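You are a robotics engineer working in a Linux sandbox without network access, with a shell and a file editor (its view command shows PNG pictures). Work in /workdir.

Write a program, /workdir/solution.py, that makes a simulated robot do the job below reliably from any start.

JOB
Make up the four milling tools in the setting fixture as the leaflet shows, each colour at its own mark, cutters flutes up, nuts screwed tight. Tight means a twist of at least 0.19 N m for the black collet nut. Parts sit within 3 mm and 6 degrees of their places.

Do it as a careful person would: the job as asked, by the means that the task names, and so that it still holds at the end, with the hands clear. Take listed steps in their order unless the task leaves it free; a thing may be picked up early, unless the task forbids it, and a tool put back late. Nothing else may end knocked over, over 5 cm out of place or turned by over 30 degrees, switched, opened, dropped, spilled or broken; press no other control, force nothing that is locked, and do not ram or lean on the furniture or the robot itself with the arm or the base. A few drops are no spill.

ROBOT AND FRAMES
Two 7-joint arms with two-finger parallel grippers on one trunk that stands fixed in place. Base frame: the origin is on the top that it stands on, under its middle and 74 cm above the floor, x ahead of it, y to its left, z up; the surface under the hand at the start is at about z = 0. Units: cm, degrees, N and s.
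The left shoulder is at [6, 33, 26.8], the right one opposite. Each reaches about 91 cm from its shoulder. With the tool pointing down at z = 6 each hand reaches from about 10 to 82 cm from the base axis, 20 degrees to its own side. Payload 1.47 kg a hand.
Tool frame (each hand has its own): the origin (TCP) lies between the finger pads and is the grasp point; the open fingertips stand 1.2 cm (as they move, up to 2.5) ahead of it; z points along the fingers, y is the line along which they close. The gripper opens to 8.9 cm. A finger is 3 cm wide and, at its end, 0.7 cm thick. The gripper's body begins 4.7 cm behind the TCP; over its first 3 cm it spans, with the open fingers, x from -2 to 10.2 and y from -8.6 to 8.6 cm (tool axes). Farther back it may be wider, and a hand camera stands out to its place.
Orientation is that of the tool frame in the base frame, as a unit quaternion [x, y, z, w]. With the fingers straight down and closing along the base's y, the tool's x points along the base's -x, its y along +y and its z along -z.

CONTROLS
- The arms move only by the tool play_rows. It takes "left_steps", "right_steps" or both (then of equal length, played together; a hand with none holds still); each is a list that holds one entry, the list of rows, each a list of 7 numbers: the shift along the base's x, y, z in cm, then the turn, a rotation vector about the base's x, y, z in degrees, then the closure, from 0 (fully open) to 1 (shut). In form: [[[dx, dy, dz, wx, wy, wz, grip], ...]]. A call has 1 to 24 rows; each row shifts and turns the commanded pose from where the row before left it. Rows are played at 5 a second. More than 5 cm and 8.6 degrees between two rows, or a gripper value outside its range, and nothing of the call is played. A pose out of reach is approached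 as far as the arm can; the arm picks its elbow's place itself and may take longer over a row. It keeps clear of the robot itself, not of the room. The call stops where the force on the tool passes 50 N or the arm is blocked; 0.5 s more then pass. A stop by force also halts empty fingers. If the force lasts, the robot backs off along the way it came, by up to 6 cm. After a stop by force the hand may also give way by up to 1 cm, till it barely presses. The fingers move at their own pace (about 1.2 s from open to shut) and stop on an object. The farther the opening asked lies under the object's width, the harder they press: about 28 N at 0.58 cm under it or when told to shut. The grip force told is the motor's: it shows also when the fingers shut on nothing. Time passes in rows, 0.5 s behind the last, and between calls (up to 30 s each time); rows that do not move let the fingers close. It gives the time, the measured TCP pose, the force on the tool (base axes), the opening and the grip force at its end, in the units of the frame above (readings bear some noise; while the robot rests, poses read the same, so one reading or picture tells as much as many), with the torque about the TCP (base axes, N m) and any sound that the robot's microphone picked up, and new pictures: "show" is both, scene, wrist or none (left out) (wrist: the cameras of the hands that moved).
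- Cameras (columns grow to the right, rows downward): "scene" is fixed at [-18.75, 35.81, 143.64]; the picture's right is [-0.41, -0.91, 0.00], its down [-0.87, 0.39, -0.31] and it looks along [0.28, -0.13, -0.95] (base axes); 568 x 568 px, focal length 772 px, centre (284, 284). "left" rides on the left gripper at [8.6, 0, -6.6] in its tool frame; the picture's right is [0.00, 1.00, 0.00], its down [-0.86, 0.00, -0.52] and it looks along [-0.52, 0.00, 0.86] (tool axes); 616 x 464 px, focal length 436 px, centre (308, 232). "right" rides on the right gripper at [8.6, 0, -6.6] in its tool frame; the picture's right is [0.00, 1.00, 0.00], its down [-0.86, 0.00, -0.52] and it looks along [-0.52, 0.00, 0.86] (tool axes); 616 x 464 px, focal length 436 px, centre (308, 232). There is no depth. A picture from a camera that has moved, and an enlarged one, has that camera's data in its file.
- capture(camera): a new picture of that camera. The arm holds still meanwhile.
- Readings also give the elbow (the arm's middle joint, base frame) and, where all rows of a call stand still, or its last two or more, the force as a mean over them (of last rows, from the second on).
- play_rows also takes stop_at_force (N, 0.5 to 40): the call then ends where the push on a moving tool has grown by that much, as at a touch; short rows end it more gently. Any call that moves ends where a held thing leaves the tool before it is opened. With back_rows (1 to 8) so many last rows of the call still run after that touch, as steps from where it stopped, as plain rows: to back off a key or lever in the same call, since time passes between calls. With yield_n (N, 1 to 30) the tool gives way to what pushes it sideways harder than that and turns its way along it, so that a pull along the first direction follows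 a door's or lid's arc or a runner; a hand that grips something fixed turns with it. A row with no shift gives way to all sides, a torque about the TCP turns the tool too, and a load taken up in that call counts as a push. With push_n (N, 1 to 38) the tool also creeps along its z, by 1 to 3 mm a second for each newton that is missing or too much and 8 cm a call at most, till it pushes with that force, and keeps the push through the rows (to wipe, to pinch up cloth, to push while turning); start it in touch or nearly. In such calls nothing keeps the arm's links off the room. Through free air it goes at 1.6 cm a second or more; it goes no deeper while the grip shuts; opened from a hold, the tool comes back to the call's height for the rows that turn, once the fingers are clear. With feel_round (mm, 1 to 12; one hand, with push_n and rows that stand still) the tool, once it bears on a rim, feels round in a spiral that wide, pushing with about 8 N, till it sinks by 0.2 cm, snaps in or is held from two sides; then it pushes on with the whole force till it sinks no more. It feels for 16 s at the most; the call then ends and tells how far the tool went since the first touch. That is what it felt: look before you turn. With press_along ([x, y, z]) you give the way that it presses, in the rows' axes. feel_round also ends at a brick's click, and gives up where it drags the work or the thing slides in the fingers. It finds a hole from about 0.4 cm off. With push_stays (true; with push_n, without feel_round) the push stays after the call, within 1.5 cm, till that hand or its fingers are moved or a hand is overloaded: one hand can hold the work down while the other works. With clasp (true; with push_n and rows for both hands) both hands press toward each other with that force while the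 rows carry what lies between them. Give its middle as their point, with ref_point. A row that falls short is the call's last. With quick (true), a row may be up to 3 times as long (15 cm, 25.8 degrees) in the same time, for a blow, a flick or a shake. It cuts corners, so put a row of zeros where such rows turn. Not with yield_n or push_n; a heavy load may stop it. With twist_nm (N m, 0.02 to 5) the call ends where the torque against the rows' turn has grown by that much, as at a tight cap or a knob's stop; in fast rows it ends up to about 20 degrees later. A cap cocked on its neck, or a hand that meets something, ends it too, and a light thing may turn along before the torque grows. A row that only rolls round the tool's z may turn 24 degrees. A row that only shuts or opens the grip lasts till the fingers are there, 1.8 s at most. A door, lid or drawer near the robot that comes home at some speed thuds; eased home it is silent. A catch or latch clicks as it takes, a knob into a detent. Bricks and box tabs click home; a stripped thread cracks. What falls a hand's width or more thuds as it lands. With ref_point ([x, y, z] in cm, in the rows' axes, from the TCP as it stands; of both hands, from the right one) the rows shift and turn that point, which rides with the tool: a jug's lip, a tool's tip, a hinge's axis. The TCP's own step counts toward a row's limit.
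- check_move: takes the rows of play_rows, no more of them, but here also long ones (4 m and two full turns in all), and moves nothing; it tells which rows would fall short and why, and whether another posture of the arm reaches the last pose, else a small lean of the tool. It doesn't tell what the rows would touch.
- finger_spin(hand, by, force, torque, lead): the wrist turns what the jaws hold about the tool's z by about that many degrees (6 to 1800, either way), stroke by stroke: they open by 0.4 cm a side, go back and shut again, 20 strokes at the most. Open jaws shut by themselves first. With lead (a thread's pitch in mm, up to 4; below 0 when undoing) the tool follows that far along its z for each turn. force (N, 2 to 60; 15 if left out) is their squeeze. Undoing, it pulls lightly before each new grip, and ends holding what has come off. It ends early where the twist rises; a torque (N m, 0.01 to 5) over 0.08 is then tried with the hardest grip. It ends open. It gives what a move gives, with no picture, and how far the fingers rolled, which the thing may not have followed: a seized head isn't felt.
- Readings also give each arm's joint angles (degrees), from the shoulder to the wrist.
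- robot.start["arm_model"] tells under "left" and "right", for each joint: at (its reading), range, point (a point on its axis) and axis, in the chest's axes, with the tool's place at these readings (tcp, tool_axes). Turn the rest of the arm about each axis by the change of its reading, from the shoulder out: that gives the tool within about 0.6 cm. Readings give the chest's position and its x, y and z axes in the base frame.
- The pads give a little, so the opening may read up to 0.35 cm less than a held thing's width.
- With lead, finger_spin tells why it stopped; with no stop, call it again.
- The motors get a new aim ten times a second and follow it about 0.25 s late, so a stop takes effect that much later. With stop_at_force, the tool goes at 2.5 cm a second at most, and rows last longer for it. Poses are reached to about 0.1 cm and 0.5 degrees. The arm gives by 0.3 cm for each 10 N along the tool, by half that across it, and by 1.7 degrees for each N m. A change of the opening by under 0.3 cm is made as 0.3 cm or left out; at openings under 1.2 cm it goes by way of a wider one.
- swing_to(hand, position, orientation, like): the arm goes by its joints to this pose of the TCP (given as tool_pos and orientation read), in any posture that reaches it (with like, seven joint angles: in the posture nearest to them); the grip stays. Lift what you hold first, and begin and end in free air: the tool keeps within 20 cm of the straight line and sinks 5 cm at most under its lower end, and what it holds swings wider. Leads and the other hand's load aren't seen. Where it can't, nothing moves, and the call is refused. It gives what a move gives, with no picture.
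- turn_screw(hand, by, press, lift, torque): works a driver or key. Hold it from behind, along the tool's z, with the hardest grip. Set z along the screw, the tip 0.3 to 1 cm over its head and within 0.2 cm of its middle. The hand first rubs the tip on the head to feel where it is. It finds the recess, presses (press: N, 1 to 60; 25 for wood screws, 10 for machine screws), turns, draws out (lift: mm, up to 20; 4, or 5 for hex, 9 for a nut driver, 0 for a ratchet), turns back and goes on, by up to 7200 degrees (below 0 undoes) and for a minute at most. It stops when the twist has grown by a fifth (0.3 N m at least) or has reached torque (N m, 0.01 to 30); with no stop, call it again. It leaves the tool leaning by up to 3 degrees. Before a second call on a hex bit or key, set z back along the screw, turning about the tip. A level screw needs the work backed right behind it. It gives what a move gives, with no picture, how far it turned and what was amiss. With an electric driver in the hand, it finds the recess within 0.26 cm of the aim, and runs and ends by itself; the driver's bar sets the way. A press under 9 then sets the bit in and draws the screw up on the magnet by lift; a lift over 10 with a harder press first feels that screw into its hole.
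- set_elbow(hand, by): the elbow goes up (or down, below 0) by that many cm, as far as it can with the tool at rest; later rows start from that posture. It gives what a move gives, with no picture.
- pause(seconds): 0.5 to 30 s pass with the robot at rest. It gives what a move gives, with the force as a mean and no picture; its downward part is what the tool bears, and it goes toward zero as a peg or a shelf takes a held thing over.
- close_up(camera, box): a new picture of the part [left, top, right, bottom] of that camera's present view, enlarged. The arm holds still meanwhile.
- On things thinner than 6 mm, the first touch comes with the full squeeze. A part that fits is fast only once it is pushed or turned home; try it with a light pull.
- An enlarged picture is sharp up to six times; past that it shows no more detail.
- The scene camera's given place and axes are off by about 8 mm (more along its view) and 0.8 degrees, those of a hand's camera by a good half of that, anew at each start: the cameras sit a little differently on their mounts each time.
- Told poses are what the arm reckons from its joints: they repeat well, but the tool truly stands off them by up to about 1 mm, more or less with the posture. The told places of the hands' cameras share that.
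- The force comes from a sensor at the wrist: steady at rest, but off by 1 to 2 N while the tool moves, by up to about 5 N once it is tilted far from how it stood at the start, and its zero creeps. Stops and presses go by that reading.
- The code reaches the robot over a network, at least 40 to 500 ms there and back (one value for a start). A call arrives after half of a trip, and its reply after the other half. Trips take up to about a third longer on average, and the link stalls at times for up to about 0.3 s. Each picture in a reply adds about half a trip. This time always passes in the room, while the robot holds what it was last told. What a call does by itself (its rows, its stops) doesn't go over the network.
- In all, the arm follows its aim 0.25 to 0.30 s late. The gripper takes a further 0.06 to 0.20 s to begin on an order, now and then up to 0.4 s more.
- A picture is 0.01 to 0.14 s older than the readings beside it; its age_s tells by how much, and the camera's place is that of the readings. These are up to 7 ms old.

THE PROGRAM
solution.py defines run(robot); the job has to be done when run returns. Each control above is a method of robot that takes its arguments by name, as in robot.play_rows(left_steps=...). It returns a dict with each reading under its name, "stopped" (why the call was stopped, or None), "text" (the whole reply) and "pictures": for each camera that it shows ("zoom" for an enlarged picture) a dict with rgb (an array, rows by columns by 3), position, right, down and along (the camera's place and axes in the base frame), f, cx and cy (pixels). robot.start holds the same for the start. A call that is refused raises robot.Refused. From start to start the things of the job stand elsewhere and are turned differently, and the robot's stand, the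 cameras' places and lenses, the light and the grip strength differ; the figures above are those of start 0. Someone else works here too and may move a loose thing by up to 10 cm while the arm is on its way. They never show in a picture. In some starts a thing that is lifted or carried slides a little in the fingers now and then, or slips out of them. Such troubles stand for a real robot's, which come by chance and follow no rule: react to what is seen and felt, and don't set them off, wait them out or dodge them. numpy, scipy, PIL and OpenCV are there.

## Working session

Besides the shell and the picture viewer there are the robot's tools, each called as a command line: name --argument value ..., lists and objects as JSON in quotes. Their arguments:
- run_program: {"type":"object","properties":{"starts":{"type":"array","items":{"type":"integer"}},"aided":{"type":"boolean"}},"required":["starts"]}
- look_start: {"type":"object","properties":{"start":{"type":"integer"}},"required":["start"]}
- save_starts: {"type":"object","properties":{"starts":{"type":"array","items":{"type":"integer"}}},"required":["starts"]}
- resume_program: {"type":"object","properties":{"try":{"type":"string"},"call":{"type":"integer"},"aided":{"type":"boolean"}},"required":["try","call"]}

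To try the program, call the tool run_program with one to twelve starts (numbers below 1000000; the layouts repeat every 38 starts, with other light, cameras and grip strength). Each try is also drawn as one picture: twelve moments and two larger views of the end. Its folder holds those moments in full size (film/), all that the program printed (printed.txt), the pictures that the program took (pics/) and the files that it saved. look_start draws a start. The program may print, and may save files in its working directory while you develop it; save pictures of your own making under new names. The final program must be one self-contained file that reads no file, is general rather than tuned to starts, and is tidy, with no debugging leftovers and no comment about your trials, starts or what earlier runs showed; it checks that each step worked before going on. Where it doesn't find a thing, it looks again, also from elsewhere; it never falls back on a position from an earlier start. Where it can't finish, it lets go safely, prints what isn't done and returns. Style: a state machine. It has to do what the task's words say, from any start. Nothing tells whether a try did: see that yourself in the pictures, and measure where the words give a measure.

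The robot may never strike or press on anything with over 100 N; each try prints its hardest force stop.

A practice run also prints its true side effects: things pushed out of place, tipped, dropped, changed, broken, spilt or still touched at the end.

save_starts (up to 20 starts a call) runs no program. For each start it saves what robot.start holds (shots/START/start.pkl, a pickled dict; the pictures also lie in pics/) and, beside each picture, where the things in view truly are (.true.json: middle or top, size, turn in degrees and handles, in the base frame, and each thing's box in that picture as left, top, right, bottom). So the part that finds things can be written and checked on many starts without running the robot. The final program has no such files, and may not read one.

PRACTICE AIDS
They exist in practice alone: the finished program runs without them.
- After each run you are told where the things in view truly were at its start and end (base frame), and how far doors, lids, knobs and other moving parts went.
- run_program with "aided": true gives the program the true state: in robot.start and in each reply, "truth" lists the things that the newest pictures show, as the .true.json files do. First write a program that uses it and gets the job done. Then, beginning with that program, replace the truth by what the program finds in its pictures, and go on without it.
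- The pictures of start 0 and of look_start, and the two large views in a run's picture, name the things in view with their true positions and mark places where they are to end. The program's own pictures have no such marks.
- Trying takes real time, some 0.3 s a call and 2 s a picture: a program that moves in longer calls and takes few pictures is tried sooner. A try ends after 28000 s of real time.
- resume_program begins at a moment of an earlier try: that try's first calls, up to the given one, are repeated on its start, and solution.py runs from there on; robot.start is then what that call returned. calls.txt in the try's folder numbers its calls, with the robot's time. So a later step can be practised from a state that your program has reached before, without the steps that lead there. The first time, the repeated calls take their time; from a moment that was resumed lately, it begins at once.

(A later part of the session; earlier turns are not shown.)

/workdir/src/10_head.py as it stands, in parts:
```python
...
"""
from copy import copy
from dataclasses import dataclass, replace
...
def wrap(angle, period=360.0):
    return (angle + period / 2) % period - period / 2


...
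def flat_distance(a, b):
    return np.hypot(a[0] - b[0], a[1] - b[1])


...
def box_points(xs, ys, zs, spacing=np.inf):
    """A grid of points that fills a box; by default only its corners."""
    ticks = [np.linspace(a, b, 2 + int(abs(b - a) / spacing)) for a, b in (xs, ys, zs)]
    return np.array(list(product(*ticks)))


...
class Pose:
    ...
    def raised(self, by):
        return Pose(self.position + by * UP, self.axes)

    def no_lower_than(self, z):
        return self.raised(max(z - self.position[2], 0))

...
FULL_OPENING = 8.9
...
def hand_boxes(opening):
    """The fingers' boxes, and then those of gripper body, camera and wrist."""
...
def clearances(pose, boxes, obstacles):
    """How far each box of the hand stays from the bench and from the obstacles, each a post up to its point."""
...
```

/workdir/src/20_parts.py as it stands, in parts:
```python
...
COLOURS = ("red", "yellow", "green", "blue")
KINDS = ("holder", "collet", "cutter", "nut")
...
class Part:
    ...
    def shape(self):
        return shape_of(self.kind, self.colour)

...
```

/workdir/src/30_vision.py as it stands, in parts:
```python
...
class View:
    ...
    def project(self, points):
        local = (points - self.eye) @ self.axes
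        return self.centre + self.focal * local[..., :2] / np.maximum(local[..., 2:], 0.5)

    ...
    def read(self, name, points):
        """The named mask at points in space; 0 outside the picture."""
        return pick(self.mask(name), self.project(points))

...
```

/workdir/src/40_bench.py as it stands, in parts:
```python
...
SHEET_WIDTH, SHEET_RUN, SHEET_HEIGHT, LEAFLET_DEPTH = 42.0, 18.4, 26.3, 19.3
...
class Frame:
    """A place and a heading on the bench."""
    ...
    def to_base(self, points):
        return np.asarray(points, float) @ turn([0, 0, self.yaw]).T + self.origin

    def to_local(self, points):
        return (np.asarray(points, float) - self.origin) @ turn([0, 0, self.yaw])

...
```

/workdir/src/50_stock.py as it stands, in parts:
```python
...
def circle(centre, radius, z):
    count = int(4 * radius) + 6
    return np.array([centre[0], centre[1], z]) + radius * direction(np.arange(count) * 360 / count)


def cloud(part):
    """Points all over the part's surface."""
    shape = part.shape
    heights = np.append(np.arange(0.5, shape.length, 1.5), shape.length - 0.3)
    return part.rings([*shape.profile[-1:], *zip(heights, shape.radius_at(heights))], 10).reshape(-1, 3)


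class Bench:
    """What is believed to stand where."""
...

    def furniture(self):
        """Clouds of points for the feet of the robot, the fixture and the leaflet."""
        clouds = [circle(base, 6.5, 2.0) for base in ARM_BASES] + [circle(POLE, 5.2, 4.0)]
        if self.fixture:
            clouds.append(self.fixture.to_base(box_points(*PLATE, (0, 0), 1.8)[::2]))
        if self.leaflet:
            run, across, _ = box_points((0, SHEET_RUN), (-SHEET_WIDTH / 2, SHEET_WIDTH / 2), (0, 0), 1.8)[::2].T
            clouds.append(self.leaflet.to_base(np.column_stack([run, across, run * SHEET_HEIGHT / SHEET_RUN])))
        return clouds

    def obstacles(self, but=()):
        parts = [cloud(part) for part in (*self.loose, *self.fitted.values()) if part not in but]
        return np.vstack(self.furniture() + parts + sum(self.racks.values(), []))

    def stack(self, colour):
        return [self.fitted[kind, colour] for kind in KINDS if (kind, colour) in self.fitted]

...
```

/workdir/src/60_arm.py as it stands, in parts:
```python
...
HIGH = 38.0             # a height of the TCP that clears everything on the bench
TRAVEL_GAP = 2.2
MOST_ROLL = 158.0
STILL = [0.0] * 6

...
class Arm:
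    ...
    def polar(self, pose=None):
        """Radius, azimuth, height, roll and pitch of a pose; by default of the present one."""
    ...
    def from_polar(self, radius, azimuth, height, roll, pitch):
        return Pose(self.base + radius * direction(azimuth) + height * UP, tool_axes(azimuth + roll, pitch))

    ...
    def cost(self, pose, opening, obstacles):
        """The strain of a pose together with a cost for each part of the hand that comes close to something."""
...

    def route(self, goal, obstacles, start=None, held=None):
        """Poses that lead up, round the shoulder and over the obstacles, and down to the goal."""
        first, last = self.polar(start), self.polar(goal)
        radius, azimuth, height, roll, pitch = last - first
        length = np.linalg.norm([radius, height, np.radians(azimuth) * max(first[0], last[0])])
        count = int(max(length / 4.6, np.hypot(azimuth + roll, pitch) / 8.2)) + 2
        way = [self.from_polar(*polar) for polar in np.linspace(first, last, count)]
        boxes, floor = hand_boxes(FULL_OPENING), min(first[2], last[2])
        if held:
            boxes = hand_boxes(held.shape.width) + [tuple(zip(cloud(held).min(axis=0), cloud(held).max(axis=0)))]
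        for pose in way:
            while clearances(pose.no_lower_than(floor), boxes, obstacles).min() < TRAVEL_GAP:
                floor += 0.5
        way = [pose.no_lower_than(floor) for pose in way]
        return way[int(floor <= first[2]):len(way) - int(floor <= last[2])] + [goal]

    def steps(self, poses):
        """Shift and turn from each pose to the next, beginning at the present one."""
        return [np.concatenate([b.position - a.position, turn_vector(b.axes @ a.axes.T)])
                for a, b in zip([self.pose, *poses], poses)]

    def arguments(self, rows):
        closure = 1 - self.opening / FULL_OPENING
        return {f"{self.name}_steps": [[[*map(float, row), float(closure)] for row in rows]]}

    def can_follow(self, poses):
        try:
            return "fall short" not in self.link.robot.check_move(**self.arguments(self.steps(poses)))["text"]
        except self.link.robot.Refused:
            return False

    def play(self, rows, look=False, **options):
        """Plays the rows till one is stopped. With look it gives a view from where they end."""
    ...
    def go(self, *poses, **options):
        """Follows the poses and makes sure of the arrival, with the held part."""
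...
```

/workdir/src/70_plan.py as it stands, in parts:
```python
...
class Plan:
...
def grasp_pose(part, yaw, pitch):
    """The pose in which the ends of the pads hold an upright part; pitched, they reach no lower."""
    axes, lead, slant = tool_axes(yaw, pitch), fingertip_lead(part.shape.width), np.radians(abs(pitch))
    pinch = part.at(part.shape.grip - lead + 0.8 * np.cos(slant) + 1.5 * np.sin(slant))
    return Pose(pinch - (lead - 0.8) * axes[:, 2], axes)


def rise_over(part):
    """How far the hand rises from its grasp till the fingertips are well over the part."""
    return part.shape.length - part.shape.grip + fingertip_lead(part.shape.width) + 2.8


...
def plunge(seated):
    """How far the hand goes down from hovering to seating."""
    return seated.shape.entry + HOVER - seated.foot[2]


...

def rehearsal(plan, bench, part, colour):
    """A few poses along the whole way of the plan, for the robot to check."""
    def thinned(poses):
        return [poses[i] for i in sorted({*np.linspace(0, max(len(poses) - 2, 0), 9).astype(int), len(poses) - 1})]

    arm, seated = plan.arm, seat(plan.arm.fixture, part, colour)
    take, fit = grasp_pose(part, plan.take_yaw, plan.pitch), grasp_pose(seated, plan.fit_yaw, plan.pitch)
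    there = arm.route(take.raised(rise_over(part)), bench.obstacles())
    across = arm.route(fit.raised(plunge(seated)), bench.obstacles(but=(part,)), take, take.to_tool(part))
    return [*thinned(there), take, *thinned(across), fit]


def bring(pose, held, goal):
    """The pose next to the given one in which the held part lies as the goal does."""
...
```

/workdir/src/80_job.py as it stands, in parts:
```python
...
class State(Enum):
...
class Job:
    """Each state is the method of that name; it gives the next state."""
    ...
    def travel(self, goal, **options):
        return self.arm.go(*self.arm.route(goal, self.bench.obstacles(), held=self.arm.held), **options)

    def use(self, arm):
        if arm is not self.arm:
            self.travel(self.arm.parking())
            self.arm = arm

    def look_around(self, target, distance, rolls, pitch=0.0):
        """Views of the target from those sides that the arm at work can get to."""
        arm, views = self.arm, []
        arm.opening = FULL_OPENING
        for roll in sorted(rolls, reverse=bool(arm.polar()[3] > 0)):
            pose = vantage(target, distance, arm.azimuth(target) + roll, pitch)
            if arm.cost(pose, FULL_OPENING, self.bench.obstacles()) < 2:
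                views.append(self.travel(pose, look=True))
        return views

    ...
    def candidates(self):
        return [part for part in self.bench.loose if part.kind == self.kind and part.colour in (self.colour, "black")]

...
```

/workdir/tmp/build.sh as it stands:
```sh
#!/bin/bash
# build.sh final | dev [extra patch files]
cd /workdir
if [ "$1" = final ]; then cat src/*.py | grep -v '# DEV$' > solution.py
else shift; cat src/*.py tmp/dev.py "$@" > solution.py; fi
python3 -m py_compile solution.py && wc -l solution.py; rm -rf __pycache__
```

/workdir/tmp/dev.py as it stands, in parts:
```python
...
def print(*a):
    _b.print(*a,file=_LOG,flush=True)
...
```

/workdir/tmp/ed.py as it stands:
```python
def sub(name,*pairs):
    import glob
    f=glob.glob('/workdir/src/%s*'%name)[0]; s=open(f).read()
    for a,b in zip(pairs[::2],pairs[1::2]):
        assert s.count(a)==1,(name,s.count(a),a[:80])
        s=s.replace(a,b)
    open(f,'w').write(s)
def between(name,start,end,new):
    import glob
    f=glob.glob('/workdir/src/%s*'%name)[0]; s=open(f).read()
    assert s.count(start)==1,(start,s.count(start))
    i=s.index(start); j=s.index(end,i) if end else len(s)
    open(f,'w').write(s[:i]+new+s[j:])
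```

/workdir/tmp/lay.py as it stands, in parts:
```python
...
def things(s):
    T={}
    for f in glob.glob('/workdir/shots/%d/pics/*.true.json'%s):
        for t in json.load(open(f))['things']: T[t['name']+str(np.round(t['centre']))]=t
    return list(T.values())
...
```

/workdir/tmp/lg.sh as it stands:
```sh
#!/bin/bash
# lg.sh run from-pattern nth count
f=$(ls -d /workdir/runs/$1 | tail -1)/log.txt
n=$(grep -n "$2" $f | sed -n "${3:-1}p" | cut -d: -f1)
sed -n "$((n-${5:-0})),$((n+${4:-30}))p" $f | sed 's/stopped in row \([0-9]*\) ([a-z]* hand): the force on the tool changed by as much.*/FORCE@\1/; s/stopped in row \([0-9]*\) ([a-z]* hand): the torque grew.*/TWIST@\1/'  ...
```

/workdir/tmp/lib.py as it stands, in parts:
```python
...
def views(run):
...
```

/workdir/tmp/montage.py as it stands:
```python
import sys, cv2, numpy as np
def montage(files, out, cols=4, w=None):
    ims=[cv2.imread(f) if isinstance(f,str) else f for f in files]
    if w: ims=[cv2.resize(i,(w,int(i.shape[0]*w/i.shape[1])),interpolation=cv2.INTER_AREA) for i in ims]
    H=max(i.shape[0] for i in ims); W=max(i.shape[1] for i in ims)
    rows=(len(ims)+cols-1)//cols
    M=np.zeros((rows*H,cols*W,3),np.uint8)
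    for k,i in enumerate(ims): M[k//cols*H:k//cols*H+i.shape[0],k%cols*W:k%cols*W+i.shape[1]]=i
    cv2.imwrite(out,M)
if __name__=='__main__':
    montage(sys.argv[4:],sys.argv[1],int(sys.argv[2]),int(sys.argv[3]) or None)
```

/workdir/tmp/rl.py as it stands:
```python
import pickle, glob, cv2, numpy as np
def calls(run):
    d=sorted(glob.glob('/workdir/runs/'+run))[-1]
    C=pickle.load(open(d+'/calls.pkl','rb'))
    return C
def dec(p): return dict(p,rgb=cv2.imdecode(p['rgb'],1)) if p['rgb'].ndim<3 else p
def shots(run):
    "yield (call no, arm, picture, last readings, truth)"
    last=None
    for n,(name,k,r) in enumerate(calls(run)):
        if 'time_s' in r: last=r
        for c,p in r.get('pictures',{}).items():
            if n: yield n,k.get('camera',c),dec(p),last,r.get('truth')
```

View /workdir/tmp/m.jpg

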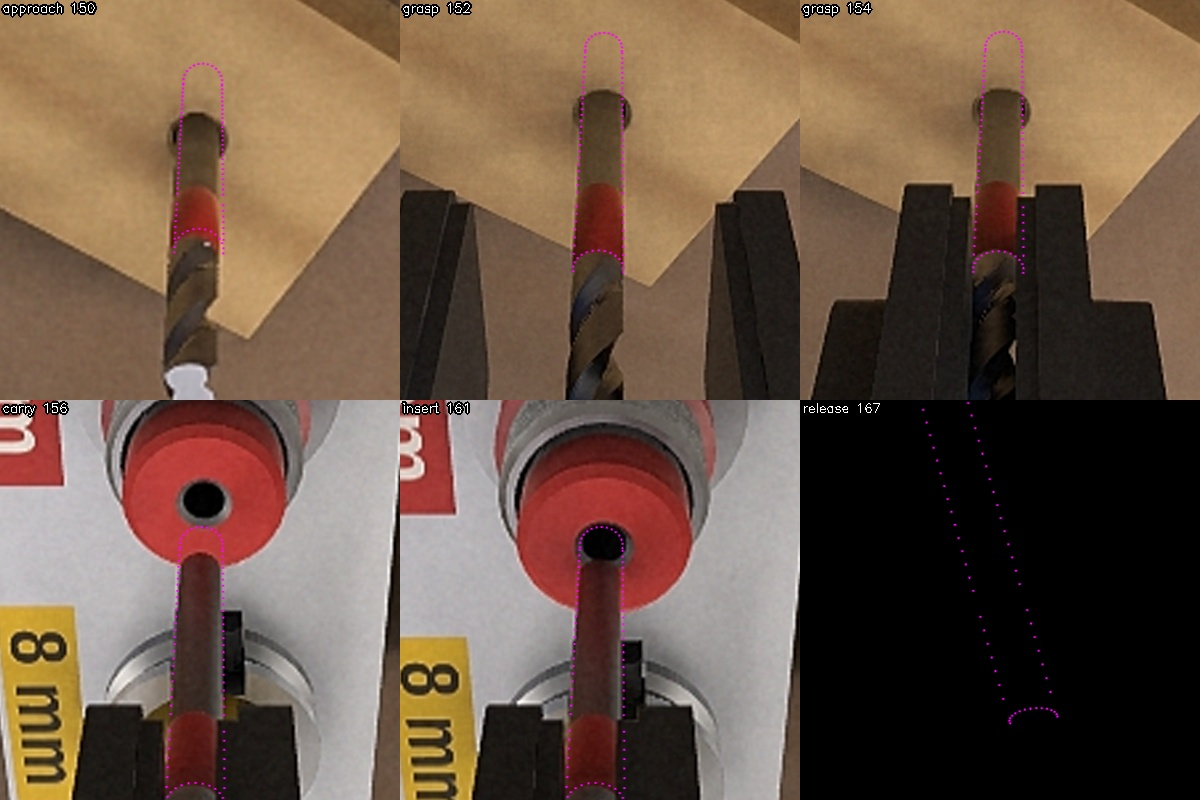

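```bash
cd /workdir/tmp; cat > s8.py <<'E'
from lib import *
import sys
for run in sorted(glob.glob('/workdir/runs/'+sys.argv[1])):
    C=calls(run.split('/')[-1]); L=C[0][2]['cal']['leaflet']
    t=[t for _,_,r in C for t in r.get('truth') or [] if t['name']=='leaflet']
    if L and t: print(run[-3:],Frame(*L).to_base([LEAFLET_DEPTH/2,0,0])[:2]-t[0]['centre'][:2],round(wrap(L[1]-90-t[0]['yaw']),1),end=' | ')
C=calls('015_start105'); print(); print(np.cumsum(np.array(C[156][1]['right_steps'][0])[:,[0,1,2,5]],axis=0)[::2]+[*C[155][2]['right_tool_pos'],15]); print(C[156][2]['text'][-300:]); print(C[155][2]['right_elbow'],C[156][2]['right_elbow'])
for n in (149,150,152,154,156,161): print(n,C[n][2]['time_s'],[(t['centre'],t['yaw']) for t in C[n][2].get('truth') or [] if t['name']=='leaflet'])
E
python3 s8.py '01[35]*'; cat ../runs/015_start105/printed.txt | tail -5 | cut -c1-300; ls ../runs/015_start105/ ../runs/015_start105/film;  W=150 ./lg.sh 015_start105 "APPROACH cutter red" 1 7 3
```

```text
101 [ 0.51 -0.11] 1.8 | 102 [ 0.05 -0.24] -0.4 | 103 [ 0.04 -0.45] -0.3 | 104 [-0.23 -0.44] -0.2 | 105 [ 0.68 -0.42] 3.2 | 106 [-0.15 -0.36] 0.3 | 107 [-0.04 -0.41] 0.6 | 108 [ 0.03 -0.32] 0.1 | 110 [ 0.21 -1.08] -0.3 | 111 [ 0.01 -1.27] -0.5 | 112 [-0.07 -0.58] -0.0 | 113 [0.08 0.17] -0.1 | 115 [-0.03 -0.08] 0.7 | 116 [-0.16 -0.18] 0.4 | 117 [-0.01  0.14] -0.2 | 
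[[ 49.93 -36.71  16.98  15.  ]
 [ 49.93 -36.71  26.31  15.  ]
 [ 51.52 -29.8   26.31  24.37]
 [ 52.   -22.49  26.31  33.74]
 [ 51.27 -14.97  26.31  43.1 ]
 [ 49.29  -7.44  26.31  52.47]
 [ 46.04  -0.1   26.31  61.84]
 [ 41.53   6.82  26.31  71.21]
 [ 35.82  13.11  26.31  80.58]
 [ 29.    18.56  26.31  89.94]
 [ 29.    18.56  23.2   89.94]]
idth: 0.6
right_gripper_force: 25.3
right_joint angles: [44.1, 19.7, 25.8, 93.0, -8.9, 69.2, -18.0]
right_elbow: [14.71, -21.42, 52.8]
right joints allow a turn about the tool's z of: [200.0, -180.0]
chest position: [-0.02, 0.01, 26.79]
chest axes: [[1.0, 0.0, 0.0], [0.0, 1.0, 0.0], [0.0, 0.0, 1.0]]
[12.81, -33.28, 55.8] [14.71, -21.42, 52.8]
approach, blue nut: the black nut is no longer where it was
All four tools are made up.
REAL 873 CPU 29
../runs/015_start105/:
calls.pkl
calls.txt
film
film.png
log.txt
pics
printed.txt
solution.py

../runs/015_start105/film:
00_0s.png
01_42s.png
02_89s.png
03_118s.png
04_172s.png
05_245s.png
06_336s.png
07_463s.png
08_638s.png
09_746s.png
10_863s.png
11_984s.png
  #147 1 r 367.9 28.93,-8.42,15.35 yp 89.9,0.1 F 0.1,0,-0.1 Tz 0.0 w 4.52 0.1
  #148 5 r 369.8 28.94,-8.4,19.53 yp 89.9,0.1 F 0.2,0.1,-0.2 Tz 0.01 w 4.52 0.0
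 STATE CHOOSE collet blue
 STATE APPROACH cutter red
 elbow 2.4
  #149 check_move  every row is in reach
 plan red cutter [ 50.08 -36.75   0.8 ] right 0 15.0 90.00465725117313
  #150 12 r 373.8 50.12,-36.74,14.12 yp 15.1,0.2 F 0.2,0,-0.2 Tz 0.0 w 2.6 0.0
 locate red cutter 0.73 [-0.12  0.03  0.  ] 0.0
 STATE GRASP cutter red
  #151 1 r 375.3 49.92,-36.73,12.1 yp 14.9,0.0 F -0.3,0,-0.3 Tz 0.0 w 2.6 0.0Traceback (most recent call last):
  File "/workdir/tmp/s8.py", line 8, in <module>
    for n in (149,150,152,154,156,161): print(n,C[n][2]['time_s'],[(t['centre'],t['yaw']) for t in C[n][2].get('truth') or [] if t['name']=='leaflet'])
                                                ~~~~~~~^^^^^^^^^^
KeyError: 'time_s'
```

View /workdir/runs/015_start105/film.png

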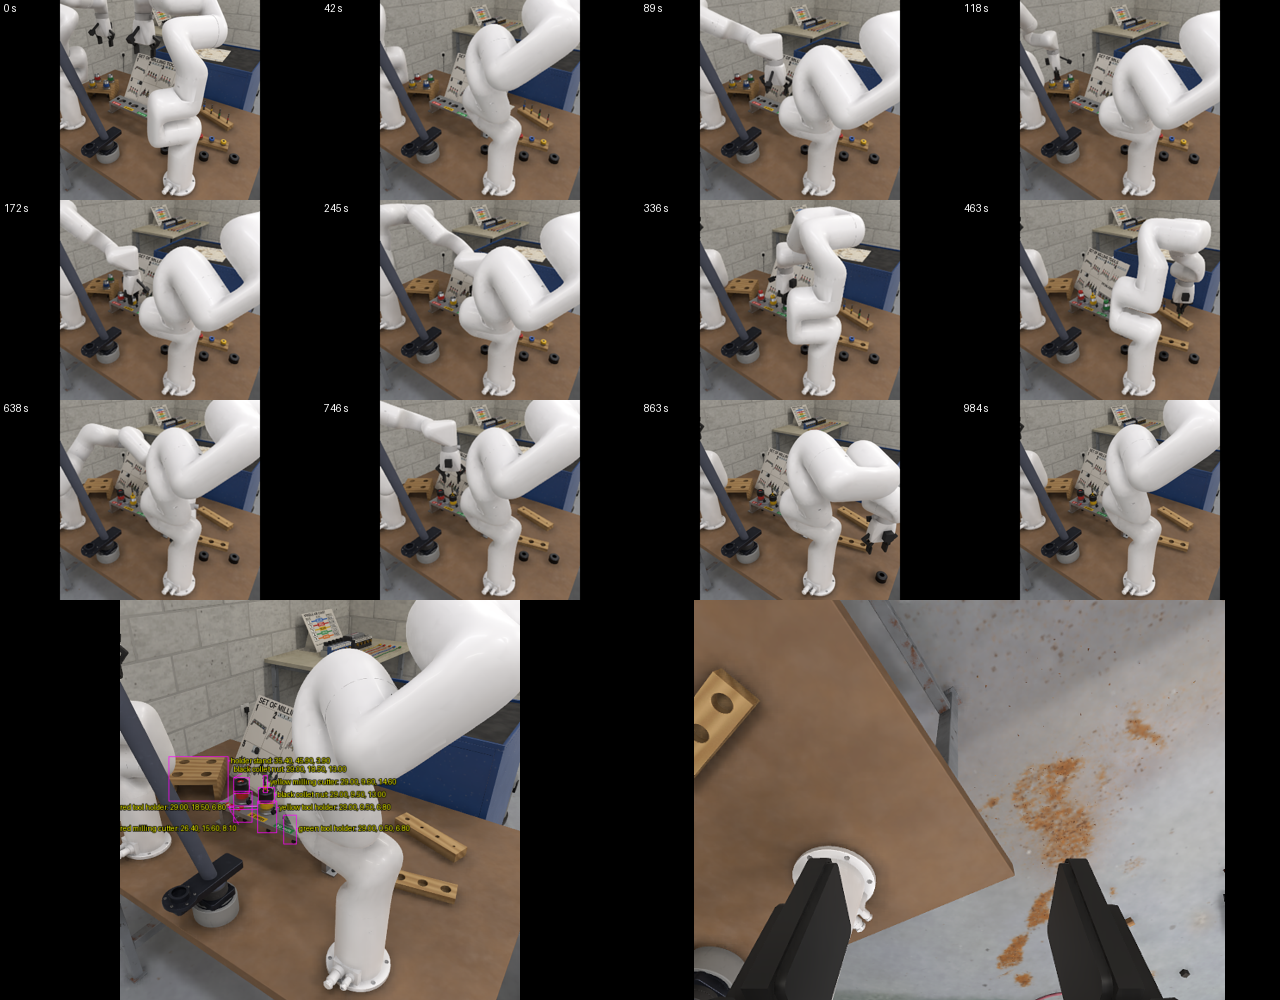

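```bash
cd /workdir/tmp; cat > s9.py <<'E'
from lib import *
ims=[]
for run in ('015_start105','015_start111'):
    V=[x for x in views(run) if x['state']=='survey']
    L=V[0]['leaflet']; t=np.linspace(0,1,30)[:,None]
    c=np.array([[0,-21,0],[0,21,0],[SHEET_RUN,21,SHEET_HEIGHT],[SHEET_RUN,-21,SHEET_HEIGHT],[0,-21,0]])
    pts=L.to_base(np.vstack([a+(b-a)*t for a,b in zip(c,c[1:])]))
    V.sort(key=lambda x:-x['view'].read('free',pts).sum())
    for x in V[:3]:
        im=np.ascontiguousarray(x['view'].rgb[...,::-1])
        for q in x['view'].project(pts): cv2.circle(im,tuple(np.clip(q,-99,999).astype(int).tolist()),2,(255,0,255),-1)
        ims.append(cv2.resize(im,None,fx=.7,fy=.7))
montage(ims,'m.jpg',3)
C=calls('015_start113'); print([(p[0],p[1],p[2].round(1)) for p in C[214][2]['ctx']['loose']])
for x in views('015_start117'):
    if x['kind']=='holder' and x['colour']=='yellow' and x['n']<62: print(x['n'],x['state'],[(q['centre'],q['yaw'],q['tilt']) for q in x['r']['truth'] if q['name']=='yellow tool holder'])
E
python3 s9.py
```

```text
[('collet', 'yellow', array([ 30.6, -48. ,   0.6])), ('collet', 'blue', array([ 31.3, -42.6,   0.6])), ('cutter', 'yellow', array([ 44. , -27.4,   0.8])), ('cutter', 'blue', array([ 43.6, -22. ,   0.8])), ('nut', 'black', array([ 14.7, -40.2,  -0. ])), ('nut', 'black', array([ 22.2, -35.1,  -0. ])), ('nut', 'black', array([ 19.5, -25.2,  -0. ])), ('nut', 'black', array([ 12.6, -50.8,  -0. ]))]
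44 approach [([19.8, 35.3, 6.8], -112.0, 0)]
46 grasp [([19.8, 35.3, 6.8], -112.0, 0)]
48 grasp [([19.8, 35.2, 6.8], -112.0, 0)]
51 carry [([29.1, -0.6, 16.0], 95.0, 1)]
56 insert [([29.1, -0.7, 7.7], 95.0, 1)]
```

View /workdir/tmp/m.jpg

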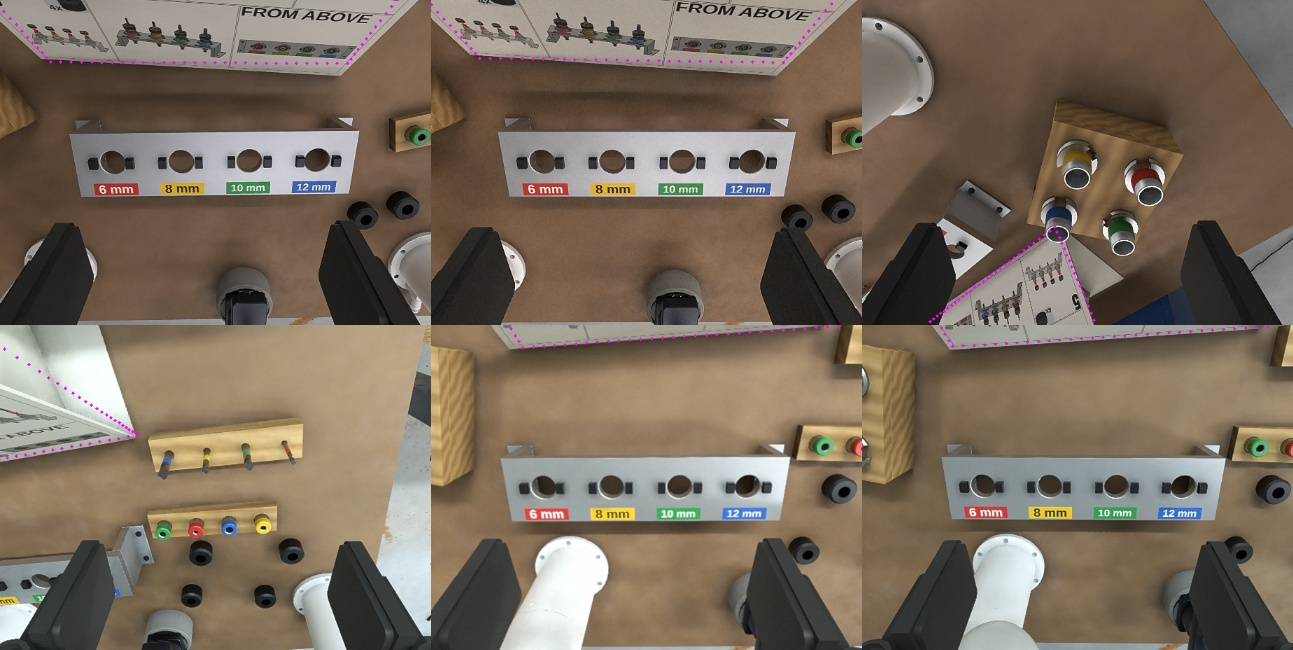

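```bash
cd /workdir/tmp; python3 - <<'E'
from rl import *
for run in ('013_start101','015_start111'):
  C=calls(run)
  for n,(name,k,r) in enumerate(C):
    if 'other arm' in r.get('text',''):
        print(n,'L',r['left_elbow'],r['left_tool_pos'],r['left_joint angles'],'R',r['right_elbow'],r['right_tool_pos'],r['right_orientation'],r['right_joint angles'])
for h in ('left','right'):
  m=C[0][2]['arm_model'][h]; print(m['at'],np.round(m['point'],1).tolist(), np.round(m['axis'],2).tolist(), m['range'])
for run in sorted(glob.glob('/workdir/runs/015*')):
  C=calls(run.split('/')[-1]); E={'left':set(),'right':set()}
  for n,(name,k,r) in enumerate(C):
    for h in E:
      if 'time_s' in r and abs(abs(r[h+'_tool_pos'][1])-65.9)<.5 and r[h+'_tool_pos'][2]>37: E[h].add(tuple(round(a) for a in r[h+'_elbow']))
  print(run[-3:],E)
E
cat lay.py
```

```text
20 L [4.81, 28.9, 56.3] [30.41, 62.11, 37.95] [-61.9, -18.2, 9.7, 110.1, 2.9, 88.2, -23.0] R [10.9, -19.91, 53.09] [22.25, 20.04, 19.14] [0.089, 0.996, 0.002, 0.001] [67.1, 17.8, 6.6, 100.4, -2.3, 61.7, -95.3]
19 L [3.11, 29.9, 56.29] [24.96, 65.91, 38.01] [-53.5, -18.2, -5.2, 110.4, -1.7, 87.8, -28.4] R [12.61, -18.89, 52.21] [24.75, 21.08, 19.82] [0.796, 0.605, 0.001, 0.001] [61.1, 21.4, 11.7, 94.5, -4.9, 64.6, -0.4]
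[-53.7, -18.7, 15.25, 109.56, 4.82, 88.55, 140.68] [[6.0, 33.0, 0.0], [6.0, 33.0, 0.0], [0.4, 25.4, 27.8], [4.4, 28.5, 29.4], [31.4, 49.8, 36.2], [31.4, 49.8, 36.2], [37.3, 54.6, 26.5]] [[0.0, 0.0, -1.0], [-0.81, 0.59, 0.0], [0.19, 0.26, -0.95], [-0.63, 0.77, 0.08], [-0.77, -0.63, 0.03], [-0.63, 0.77, 0.0], [0.0, 0.0, 1.0]] [[-175.0, 175.0], [-116.0, 118.0], [-175.0, 175.0], [-3.0, 181.0], [-175.0, 175.0], [-95.0, 178.0], [-175.0, 175.0]]
[45.27, 5.6, 4.5, 89.28, -0.48, 85.09, -130.21] [[6.0, -33.0, 0.0], [6.0, -33.0, 0.0], [8.0, -31.0, 29.2], [11.4, -27.0, 28.6], [33.9, -0.4, 33.5], [33.9, -0.4, 33.5], [38.8, 5.4, 23.8]] [[0.0, 0.0, 1.0], [-0.71, 0.7, 0.0], [0.07, 0.07, 1.0], [-0.76, 0.65, 0.01], [0.64, 0.76, -0.08], [-0.76, 0.65, -0.0], [0.0, 0.0, -1.0]] [[-175.0, 175.0], [-116.0, 118.0], [-175.0, 175.0], [-3.0, 181.0], [-175.0, 175.0], [-95.0, 178.0], [-175.0, 175.0]]
105 {'left': {(1, 31, 56), (4, 29, 56), (0, 32, 56), (-1, 32, 56)}, 'right': {(-1, -33, 56), (-4, -35, 55), (-2, -34, 55), (-2, -35, 55), (-4, -36, 55), (-3, -34, 55), (-7, -41, 52), (-8, -41, 52)}}
106 {'left': {(-3, 34, 55), (-1, 33, 56), (-4, 35, 55)}, 'right': {(-1, -32, 56), (-4, -36, 55), (0, -32, 56)}}
107 {'left': {(-5, 37, 54), (-3, 35, 55), (-4, 36, 55)}, 'right': {(-1, -33, 56), (-4, -36, 55), (-2, -34, 55), (3, -30, 56)}}
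108 {'left': {(-1, 33, 56), (-2, 34, 56), (0, 32, 56)}, 'right': {(-1, -33, 56), (-2, -34, 55), (-9, -43, 51), (2, -31, 56), (-4, -36, 55), (-8, -43, 51)}}
109 {'left': {(0, 33, 56), (3, 30, 56), (-1, 33, 56), (-4, 36, 55)}, 'right': {(-10, -51, 45), (-1, -32, 56), (-6, -38, 54), (-2, -34, 55)}}
110 {'left': {(3, 30, 56), (4, 29, 56), (0, 32, 56)}, 'right': {(-2, -34, 55), (0, -32, 56), (-5, -36, 54), (-8, -41, 52)}}
111 {'left': {(3, 30, 56), (1, 31, 56)}, 'right': {(-4, -36, 55), (-2, -34, 55)}}
112 {'left': {(0, 33, 56), (1, 31, 56), (0, 32, 56)}, 'right': {(-9, -45, 50), (-9, -45, 49), (-5, -37, 54), (-2, -34, 55), (0, -32, 56)}}
113 {'left': {(3, 30, 56), (-6, 38, 54), (0, 32, 56)}, 'right': {(-1, -33, 56), (-5, -37, 54), (-2, -34, 55), (0, -32, 56)}}
115 {'left': {(0, 32, 56), (2, 31, 56), (0, 33, 56), (1, 31, 56), (1, 32, 56)}, 'right': {(-1, -33, 56), (-9, -46, 49), (-9, -45, 49), (-2, -34, 55), (-5, -38, 54)}}
116 {'left': {(-1, 33, 56), (9, 27, 56), (-2, 34, 55), (0, 32, 56)}, 'right': {(13, -26, 55), (-1, -32, 56), (10, -27, 56), (6, -28, 56), (-6, -39, 53), (-8, -43, 51), (-6, -38, 53)}}
117 {'left': {(5, 29, 56), (6, 28, 56), (4, 29, 56), (0, 32, 56)}, 'right': {(-2, -33, 56), (-4, -36, 55), (-2, -34, 55), (-3, -35, 55)}}
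import json,glob,numpy as np,pickle
def things(s):
    T={}
    for f in glob.glob('/workdir/shots/%d/pics/*.true.json'%s):
        for t in json.load(open(f))['things']: T[t['name']+str(np.round(t['centre']))]=t
    return list(T.values())
if __name__=='__main__':
    L=pickle.load(open('labels.pkl','rb'))
    print(type(L), list(L.items())[:1] if isinstance(L,dict) else L[:1])
    names=set()
    for s in range(38):
        T=things(s); names|={t['name'] for t in T}
        f=lambda n:' '.join('%.0f,%.0f'%tuple(t['centre'][:2])+('/%.0f'%t['yaw'] if 'nut' not in n else '') for t in T if t['name'].endswith(n))
        print(s,'| L',f('leaflet'),'| S',f('stand'),'| Co',f('collet block'),'| Cu',f('cutter block'),'| N',f('nut'))
    print(names)
```

```bash
cd /workdir/tmp; python3 - <<'E'
from ed import *
from lay import things
print({t['name']:t['size'] for s in range(6) for t in things(s) if t['name'].split()[-1] in('stand','block','leaflet')})
from rl import *
C=calls('015_start116'); print([t for t in C[186][2]['truth'] if t['name']=='yellow collet'], [t for _,_,r in C[186:] for t in r.get('truth') or [] if t['name']=='yellow collet'][:1])
between('60','    def route(','    def steps(','''    def route(self, goal, obstacles, start=None, held=None):
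        """Poses that lead up, round the shoulder and over the obstacles, and down to the goal."""
        first, last = self.polar(start), self.polar(goal)
        boxes, routes = hand_boxes(FULL_OPENING), []
        if held:
            boxes = hand_boxes(held.shape.width) + [tuple(zip(cloud(held).min(axis=0), cloud(held).max(axis=0)))]
        radius, azimuth, height, roll, pitch = last - first
        arc = np.radians(abs(azimuth)) * max(first[0], last[0])
        count = int(max(np.linalg.norm([radius, height, arc]) / 4.2, np.hypot(azimuth + roll, pitch) / 8.2)) + 2
        for bow in (0.0, -0.12 * arc, -0.24 * arc):
            polars = np.linspace(first, last, count)
            polars[:, 0] += bow * np.sin(np.linspace(0, np.pi, count))
            way, floor = [self.from_polar(*polar) for polar in polars], min(first[2], last[2])
            for pose in way:
                while clearances(pose.no_lower_than(floor), boxes, obstacles).min() < TRAVEL_GAP:
                    floor += 0.5
            way = [pose.no_lower_than(floor) for pose in way]
            trouble = max(min(self.cost(pose, FULL_OPENING, obstacles[:0]), 50) for pose in way)
            routes.append((floor - 0.3 * bow + trouble, way[int(floor <= first[2]):count - int(floor <= last[2])]))
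        return min(routes, key=lambda pair: pair[0])[1] + [goal]

''')
sub('50','def furniture(self):','def furniture(self, berth=0.0):','''            run, across, _ = box_points((0, SHEET_RUN), (-SHEET_WIDTH / 2, SHEET_WIDTH / 2), (0, 0), 1.8)[::2].T
            clouds.append(self.leaflet.to_base(np.column_stack([run, across, run * SHEET_HEIGHT / SHEET_RUN])))
''','''            half = SHEET_WIDTH / 2 + berth
            sheet = box_points((-berth, LEAFLET_DEPTH + berth), (-half, half), (0, 0), 1.8)[::2]
            sheet[:, 2] = np.minimum((sheet[:, 0] + berth) / SHEET_RUN, 1) * SHEET_HEIGHT
            clouds.append(self.leaflet.to_base(sheet))
''','def obstacles(self, but=()):','def obstacles(self, but=(), berth=0.0):','return np.vstack(self.furniture() +','return np.vstack(self.furniture(berth) +')
sub('80','self.arm.route(goal, self.bench.obstacles(), held','self.arm.route(goal, self.bench.obstacles(berth=BERTH), held','''                views.append(self.travel(pose, look=True))
''','''                way = arm.route(pose, self.bench.obstacles(berth=BERTH))
                if arm.can_follow(thinned(way)):
                    with suppress(Trouble):
                        views.append(arm.go(*way, look=True))
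''')
sub('10','from copy import copy','from contextlib import suppress\nfrom copy import copy')
sub('60','TRAVEL_GAP = 2.2\n','TRAVEL_GAP = 2.2\nBERTH = 3.0             # how much wider the way round the light leaflet is\n')
sub('70','''    def thinned(poses):
        return [poses[i] for i in sorted({*np.linspace(0, max(len(poses) - 2, 0), 9).astype(int), len(poses) - 1})]

''','','def rehearsal(','''def thinned(poses):
    return [poses[i] for i in sorted({*np.linspace(0, max(len(poses) - 2, 0), 9).astype(int), len(poses) - 1})]


def rehearsal(''','rise_over(part)), bench.obstacles())','rise_over(part)), bench.obstacles(berth=BERTH))','bench.obstacles(but=(part,)), take','bench.obstacles((part,), BERTH), take')
E
cat > p_drops.py <<'E'
_RNG=np.random.default_rng()
_GHOSTS=[]
_obst=Bench.obstacles
Bench.obstacles=lambda s,*a,**k:np.vstack([_obst(s,*a,**k),*_GHOSTS])
_DONE=set()
def _choose(s):
    for s.kind,s.colour in product(KINDS,COLOURS):
        st=s.kind,s.colour
        if st in _DONE or st in s.bench.fitted or s.troubles.get(st,0)>=1 or not s.candidates(): continue
        return State.APPROACH
    return State.FINISH
Job.choose=_choose
_carry=Job.carry
def carry(s):
    if len(s.bench.stack(s.colour))==KINDS.index(s.kind) and _RNG.random()<{'holder':.6,'collet':.25,'cutter':.2,'nut':0}[s.kind]: return _carry(s)
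    goal=s.goal(); arm=s.arm; _DONE.add((s.kind,s.colour))
    pose=bring(grasp_pose(goal,s.plan.fit_yaw,s.plan.pitch),arm.held,goal).raised(plunge(goal))
    rows=[]
    for step in arm.steps(arm.route(pose,s.bench.obstacles(berth=BERTH),held=arm.held)):
        count=int(max(np.linalg.norm(step[:3])/4.8,np.linalg.norm(step[3:])/8.5))+1; rows+=[step/count]*count
    rows=rows[:24]; k=_RNG.integers(1,len(rows)); w=arm.held.shape.width
    at=arm.pose.position+np.sum(rows[:k],axis=0)[:3]
    arm.opening=w+1.5
    a=arm.arguments(rows)
    for r in a[arm.name+'_steps'][0][:k]: r[6]=1.0
    arm.held=None; arm.link.latest=_SPY.play_rows(**a); arm.play([STILL]*10)
    return search(s,at)
Job.carry=carry
_NUTS=[]
def search(s,at):
    def seen():
        out=[]
        for _,_,r in _SPY.calls[n0:]:
            for t in r.get('truth') or []:
                if t['name'].endswith(s.kind) and t['name'].split()[0] in (s.colour,'black'):
                    if s.kind!='nut' or all(flat_distance(t['centre'],p)>1 for p in _NUTS+[q.foot for q in s.bench.loose if q.kind=='nut']): out.append(t)
        return out
    n0=len(_SPY.calls)
    s.look_around(at*[1,1,0],44.,(-90,0,90)); _SPY.capture(camera='scene')
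    if seen():
        c=np.array(seen()[-1]['centre'])
        if c[2]>-1:
            _GHOSTS.append(circle(c,5 if s.kind=='holder' else 2,c[2]+4))
            s.use(min(s.arms,key=lambda arm:abs(flat_distance(c,arm.base)-38)-8*(arm is s.arm)))
            s.look_around(c,26.,(-120,-40,40,120))
        t=seen()[-1]; _NUTS.append(t['centre'])
        print(' DROP',s.colour,s.kind,'at',at.round(),'->',t['centre'],'tilt',t['tilt'],'went %.0f'%flat_distance(at,t['centre']),'crept %.1f'%flat_distance(seen()[0]['centre'],t['centre']),'fx',s.bench.fixture.to_local(t['centre'])[:2].round())
    else: print(' DROP',s.colour,s.kind,'at',at.round(),'UNSEEN')
    return State.CHOOSE
Job.report=lambda s:None
E
./build.sh dev tmp/p_drops.py
```

```text
{'leaflet': [42.0, 19.3, 26.5], 'holder stand': [17.0, 17.0, 7.8], 'cutter block': [21.2, 5.0, 2.8]}
[{'name': 'yellow collet', 'centre': [34.4, 13.9, 1.2], 'size': [2.5, 2.5, 3.4], 'yaw': -127.0, 'tilt': 82, 'foot_top_z': [-0.3, 2.7]}] [{'name': 'yellow collet', 'centre': [34.4, 13.9, 1.2], 'size': [2.5, 2.5, 3.4], 'yaw': -127.0, 'tilt': 82, 'foot_top_z': [-0.3, 2.7]}]
1621 solution.py
```

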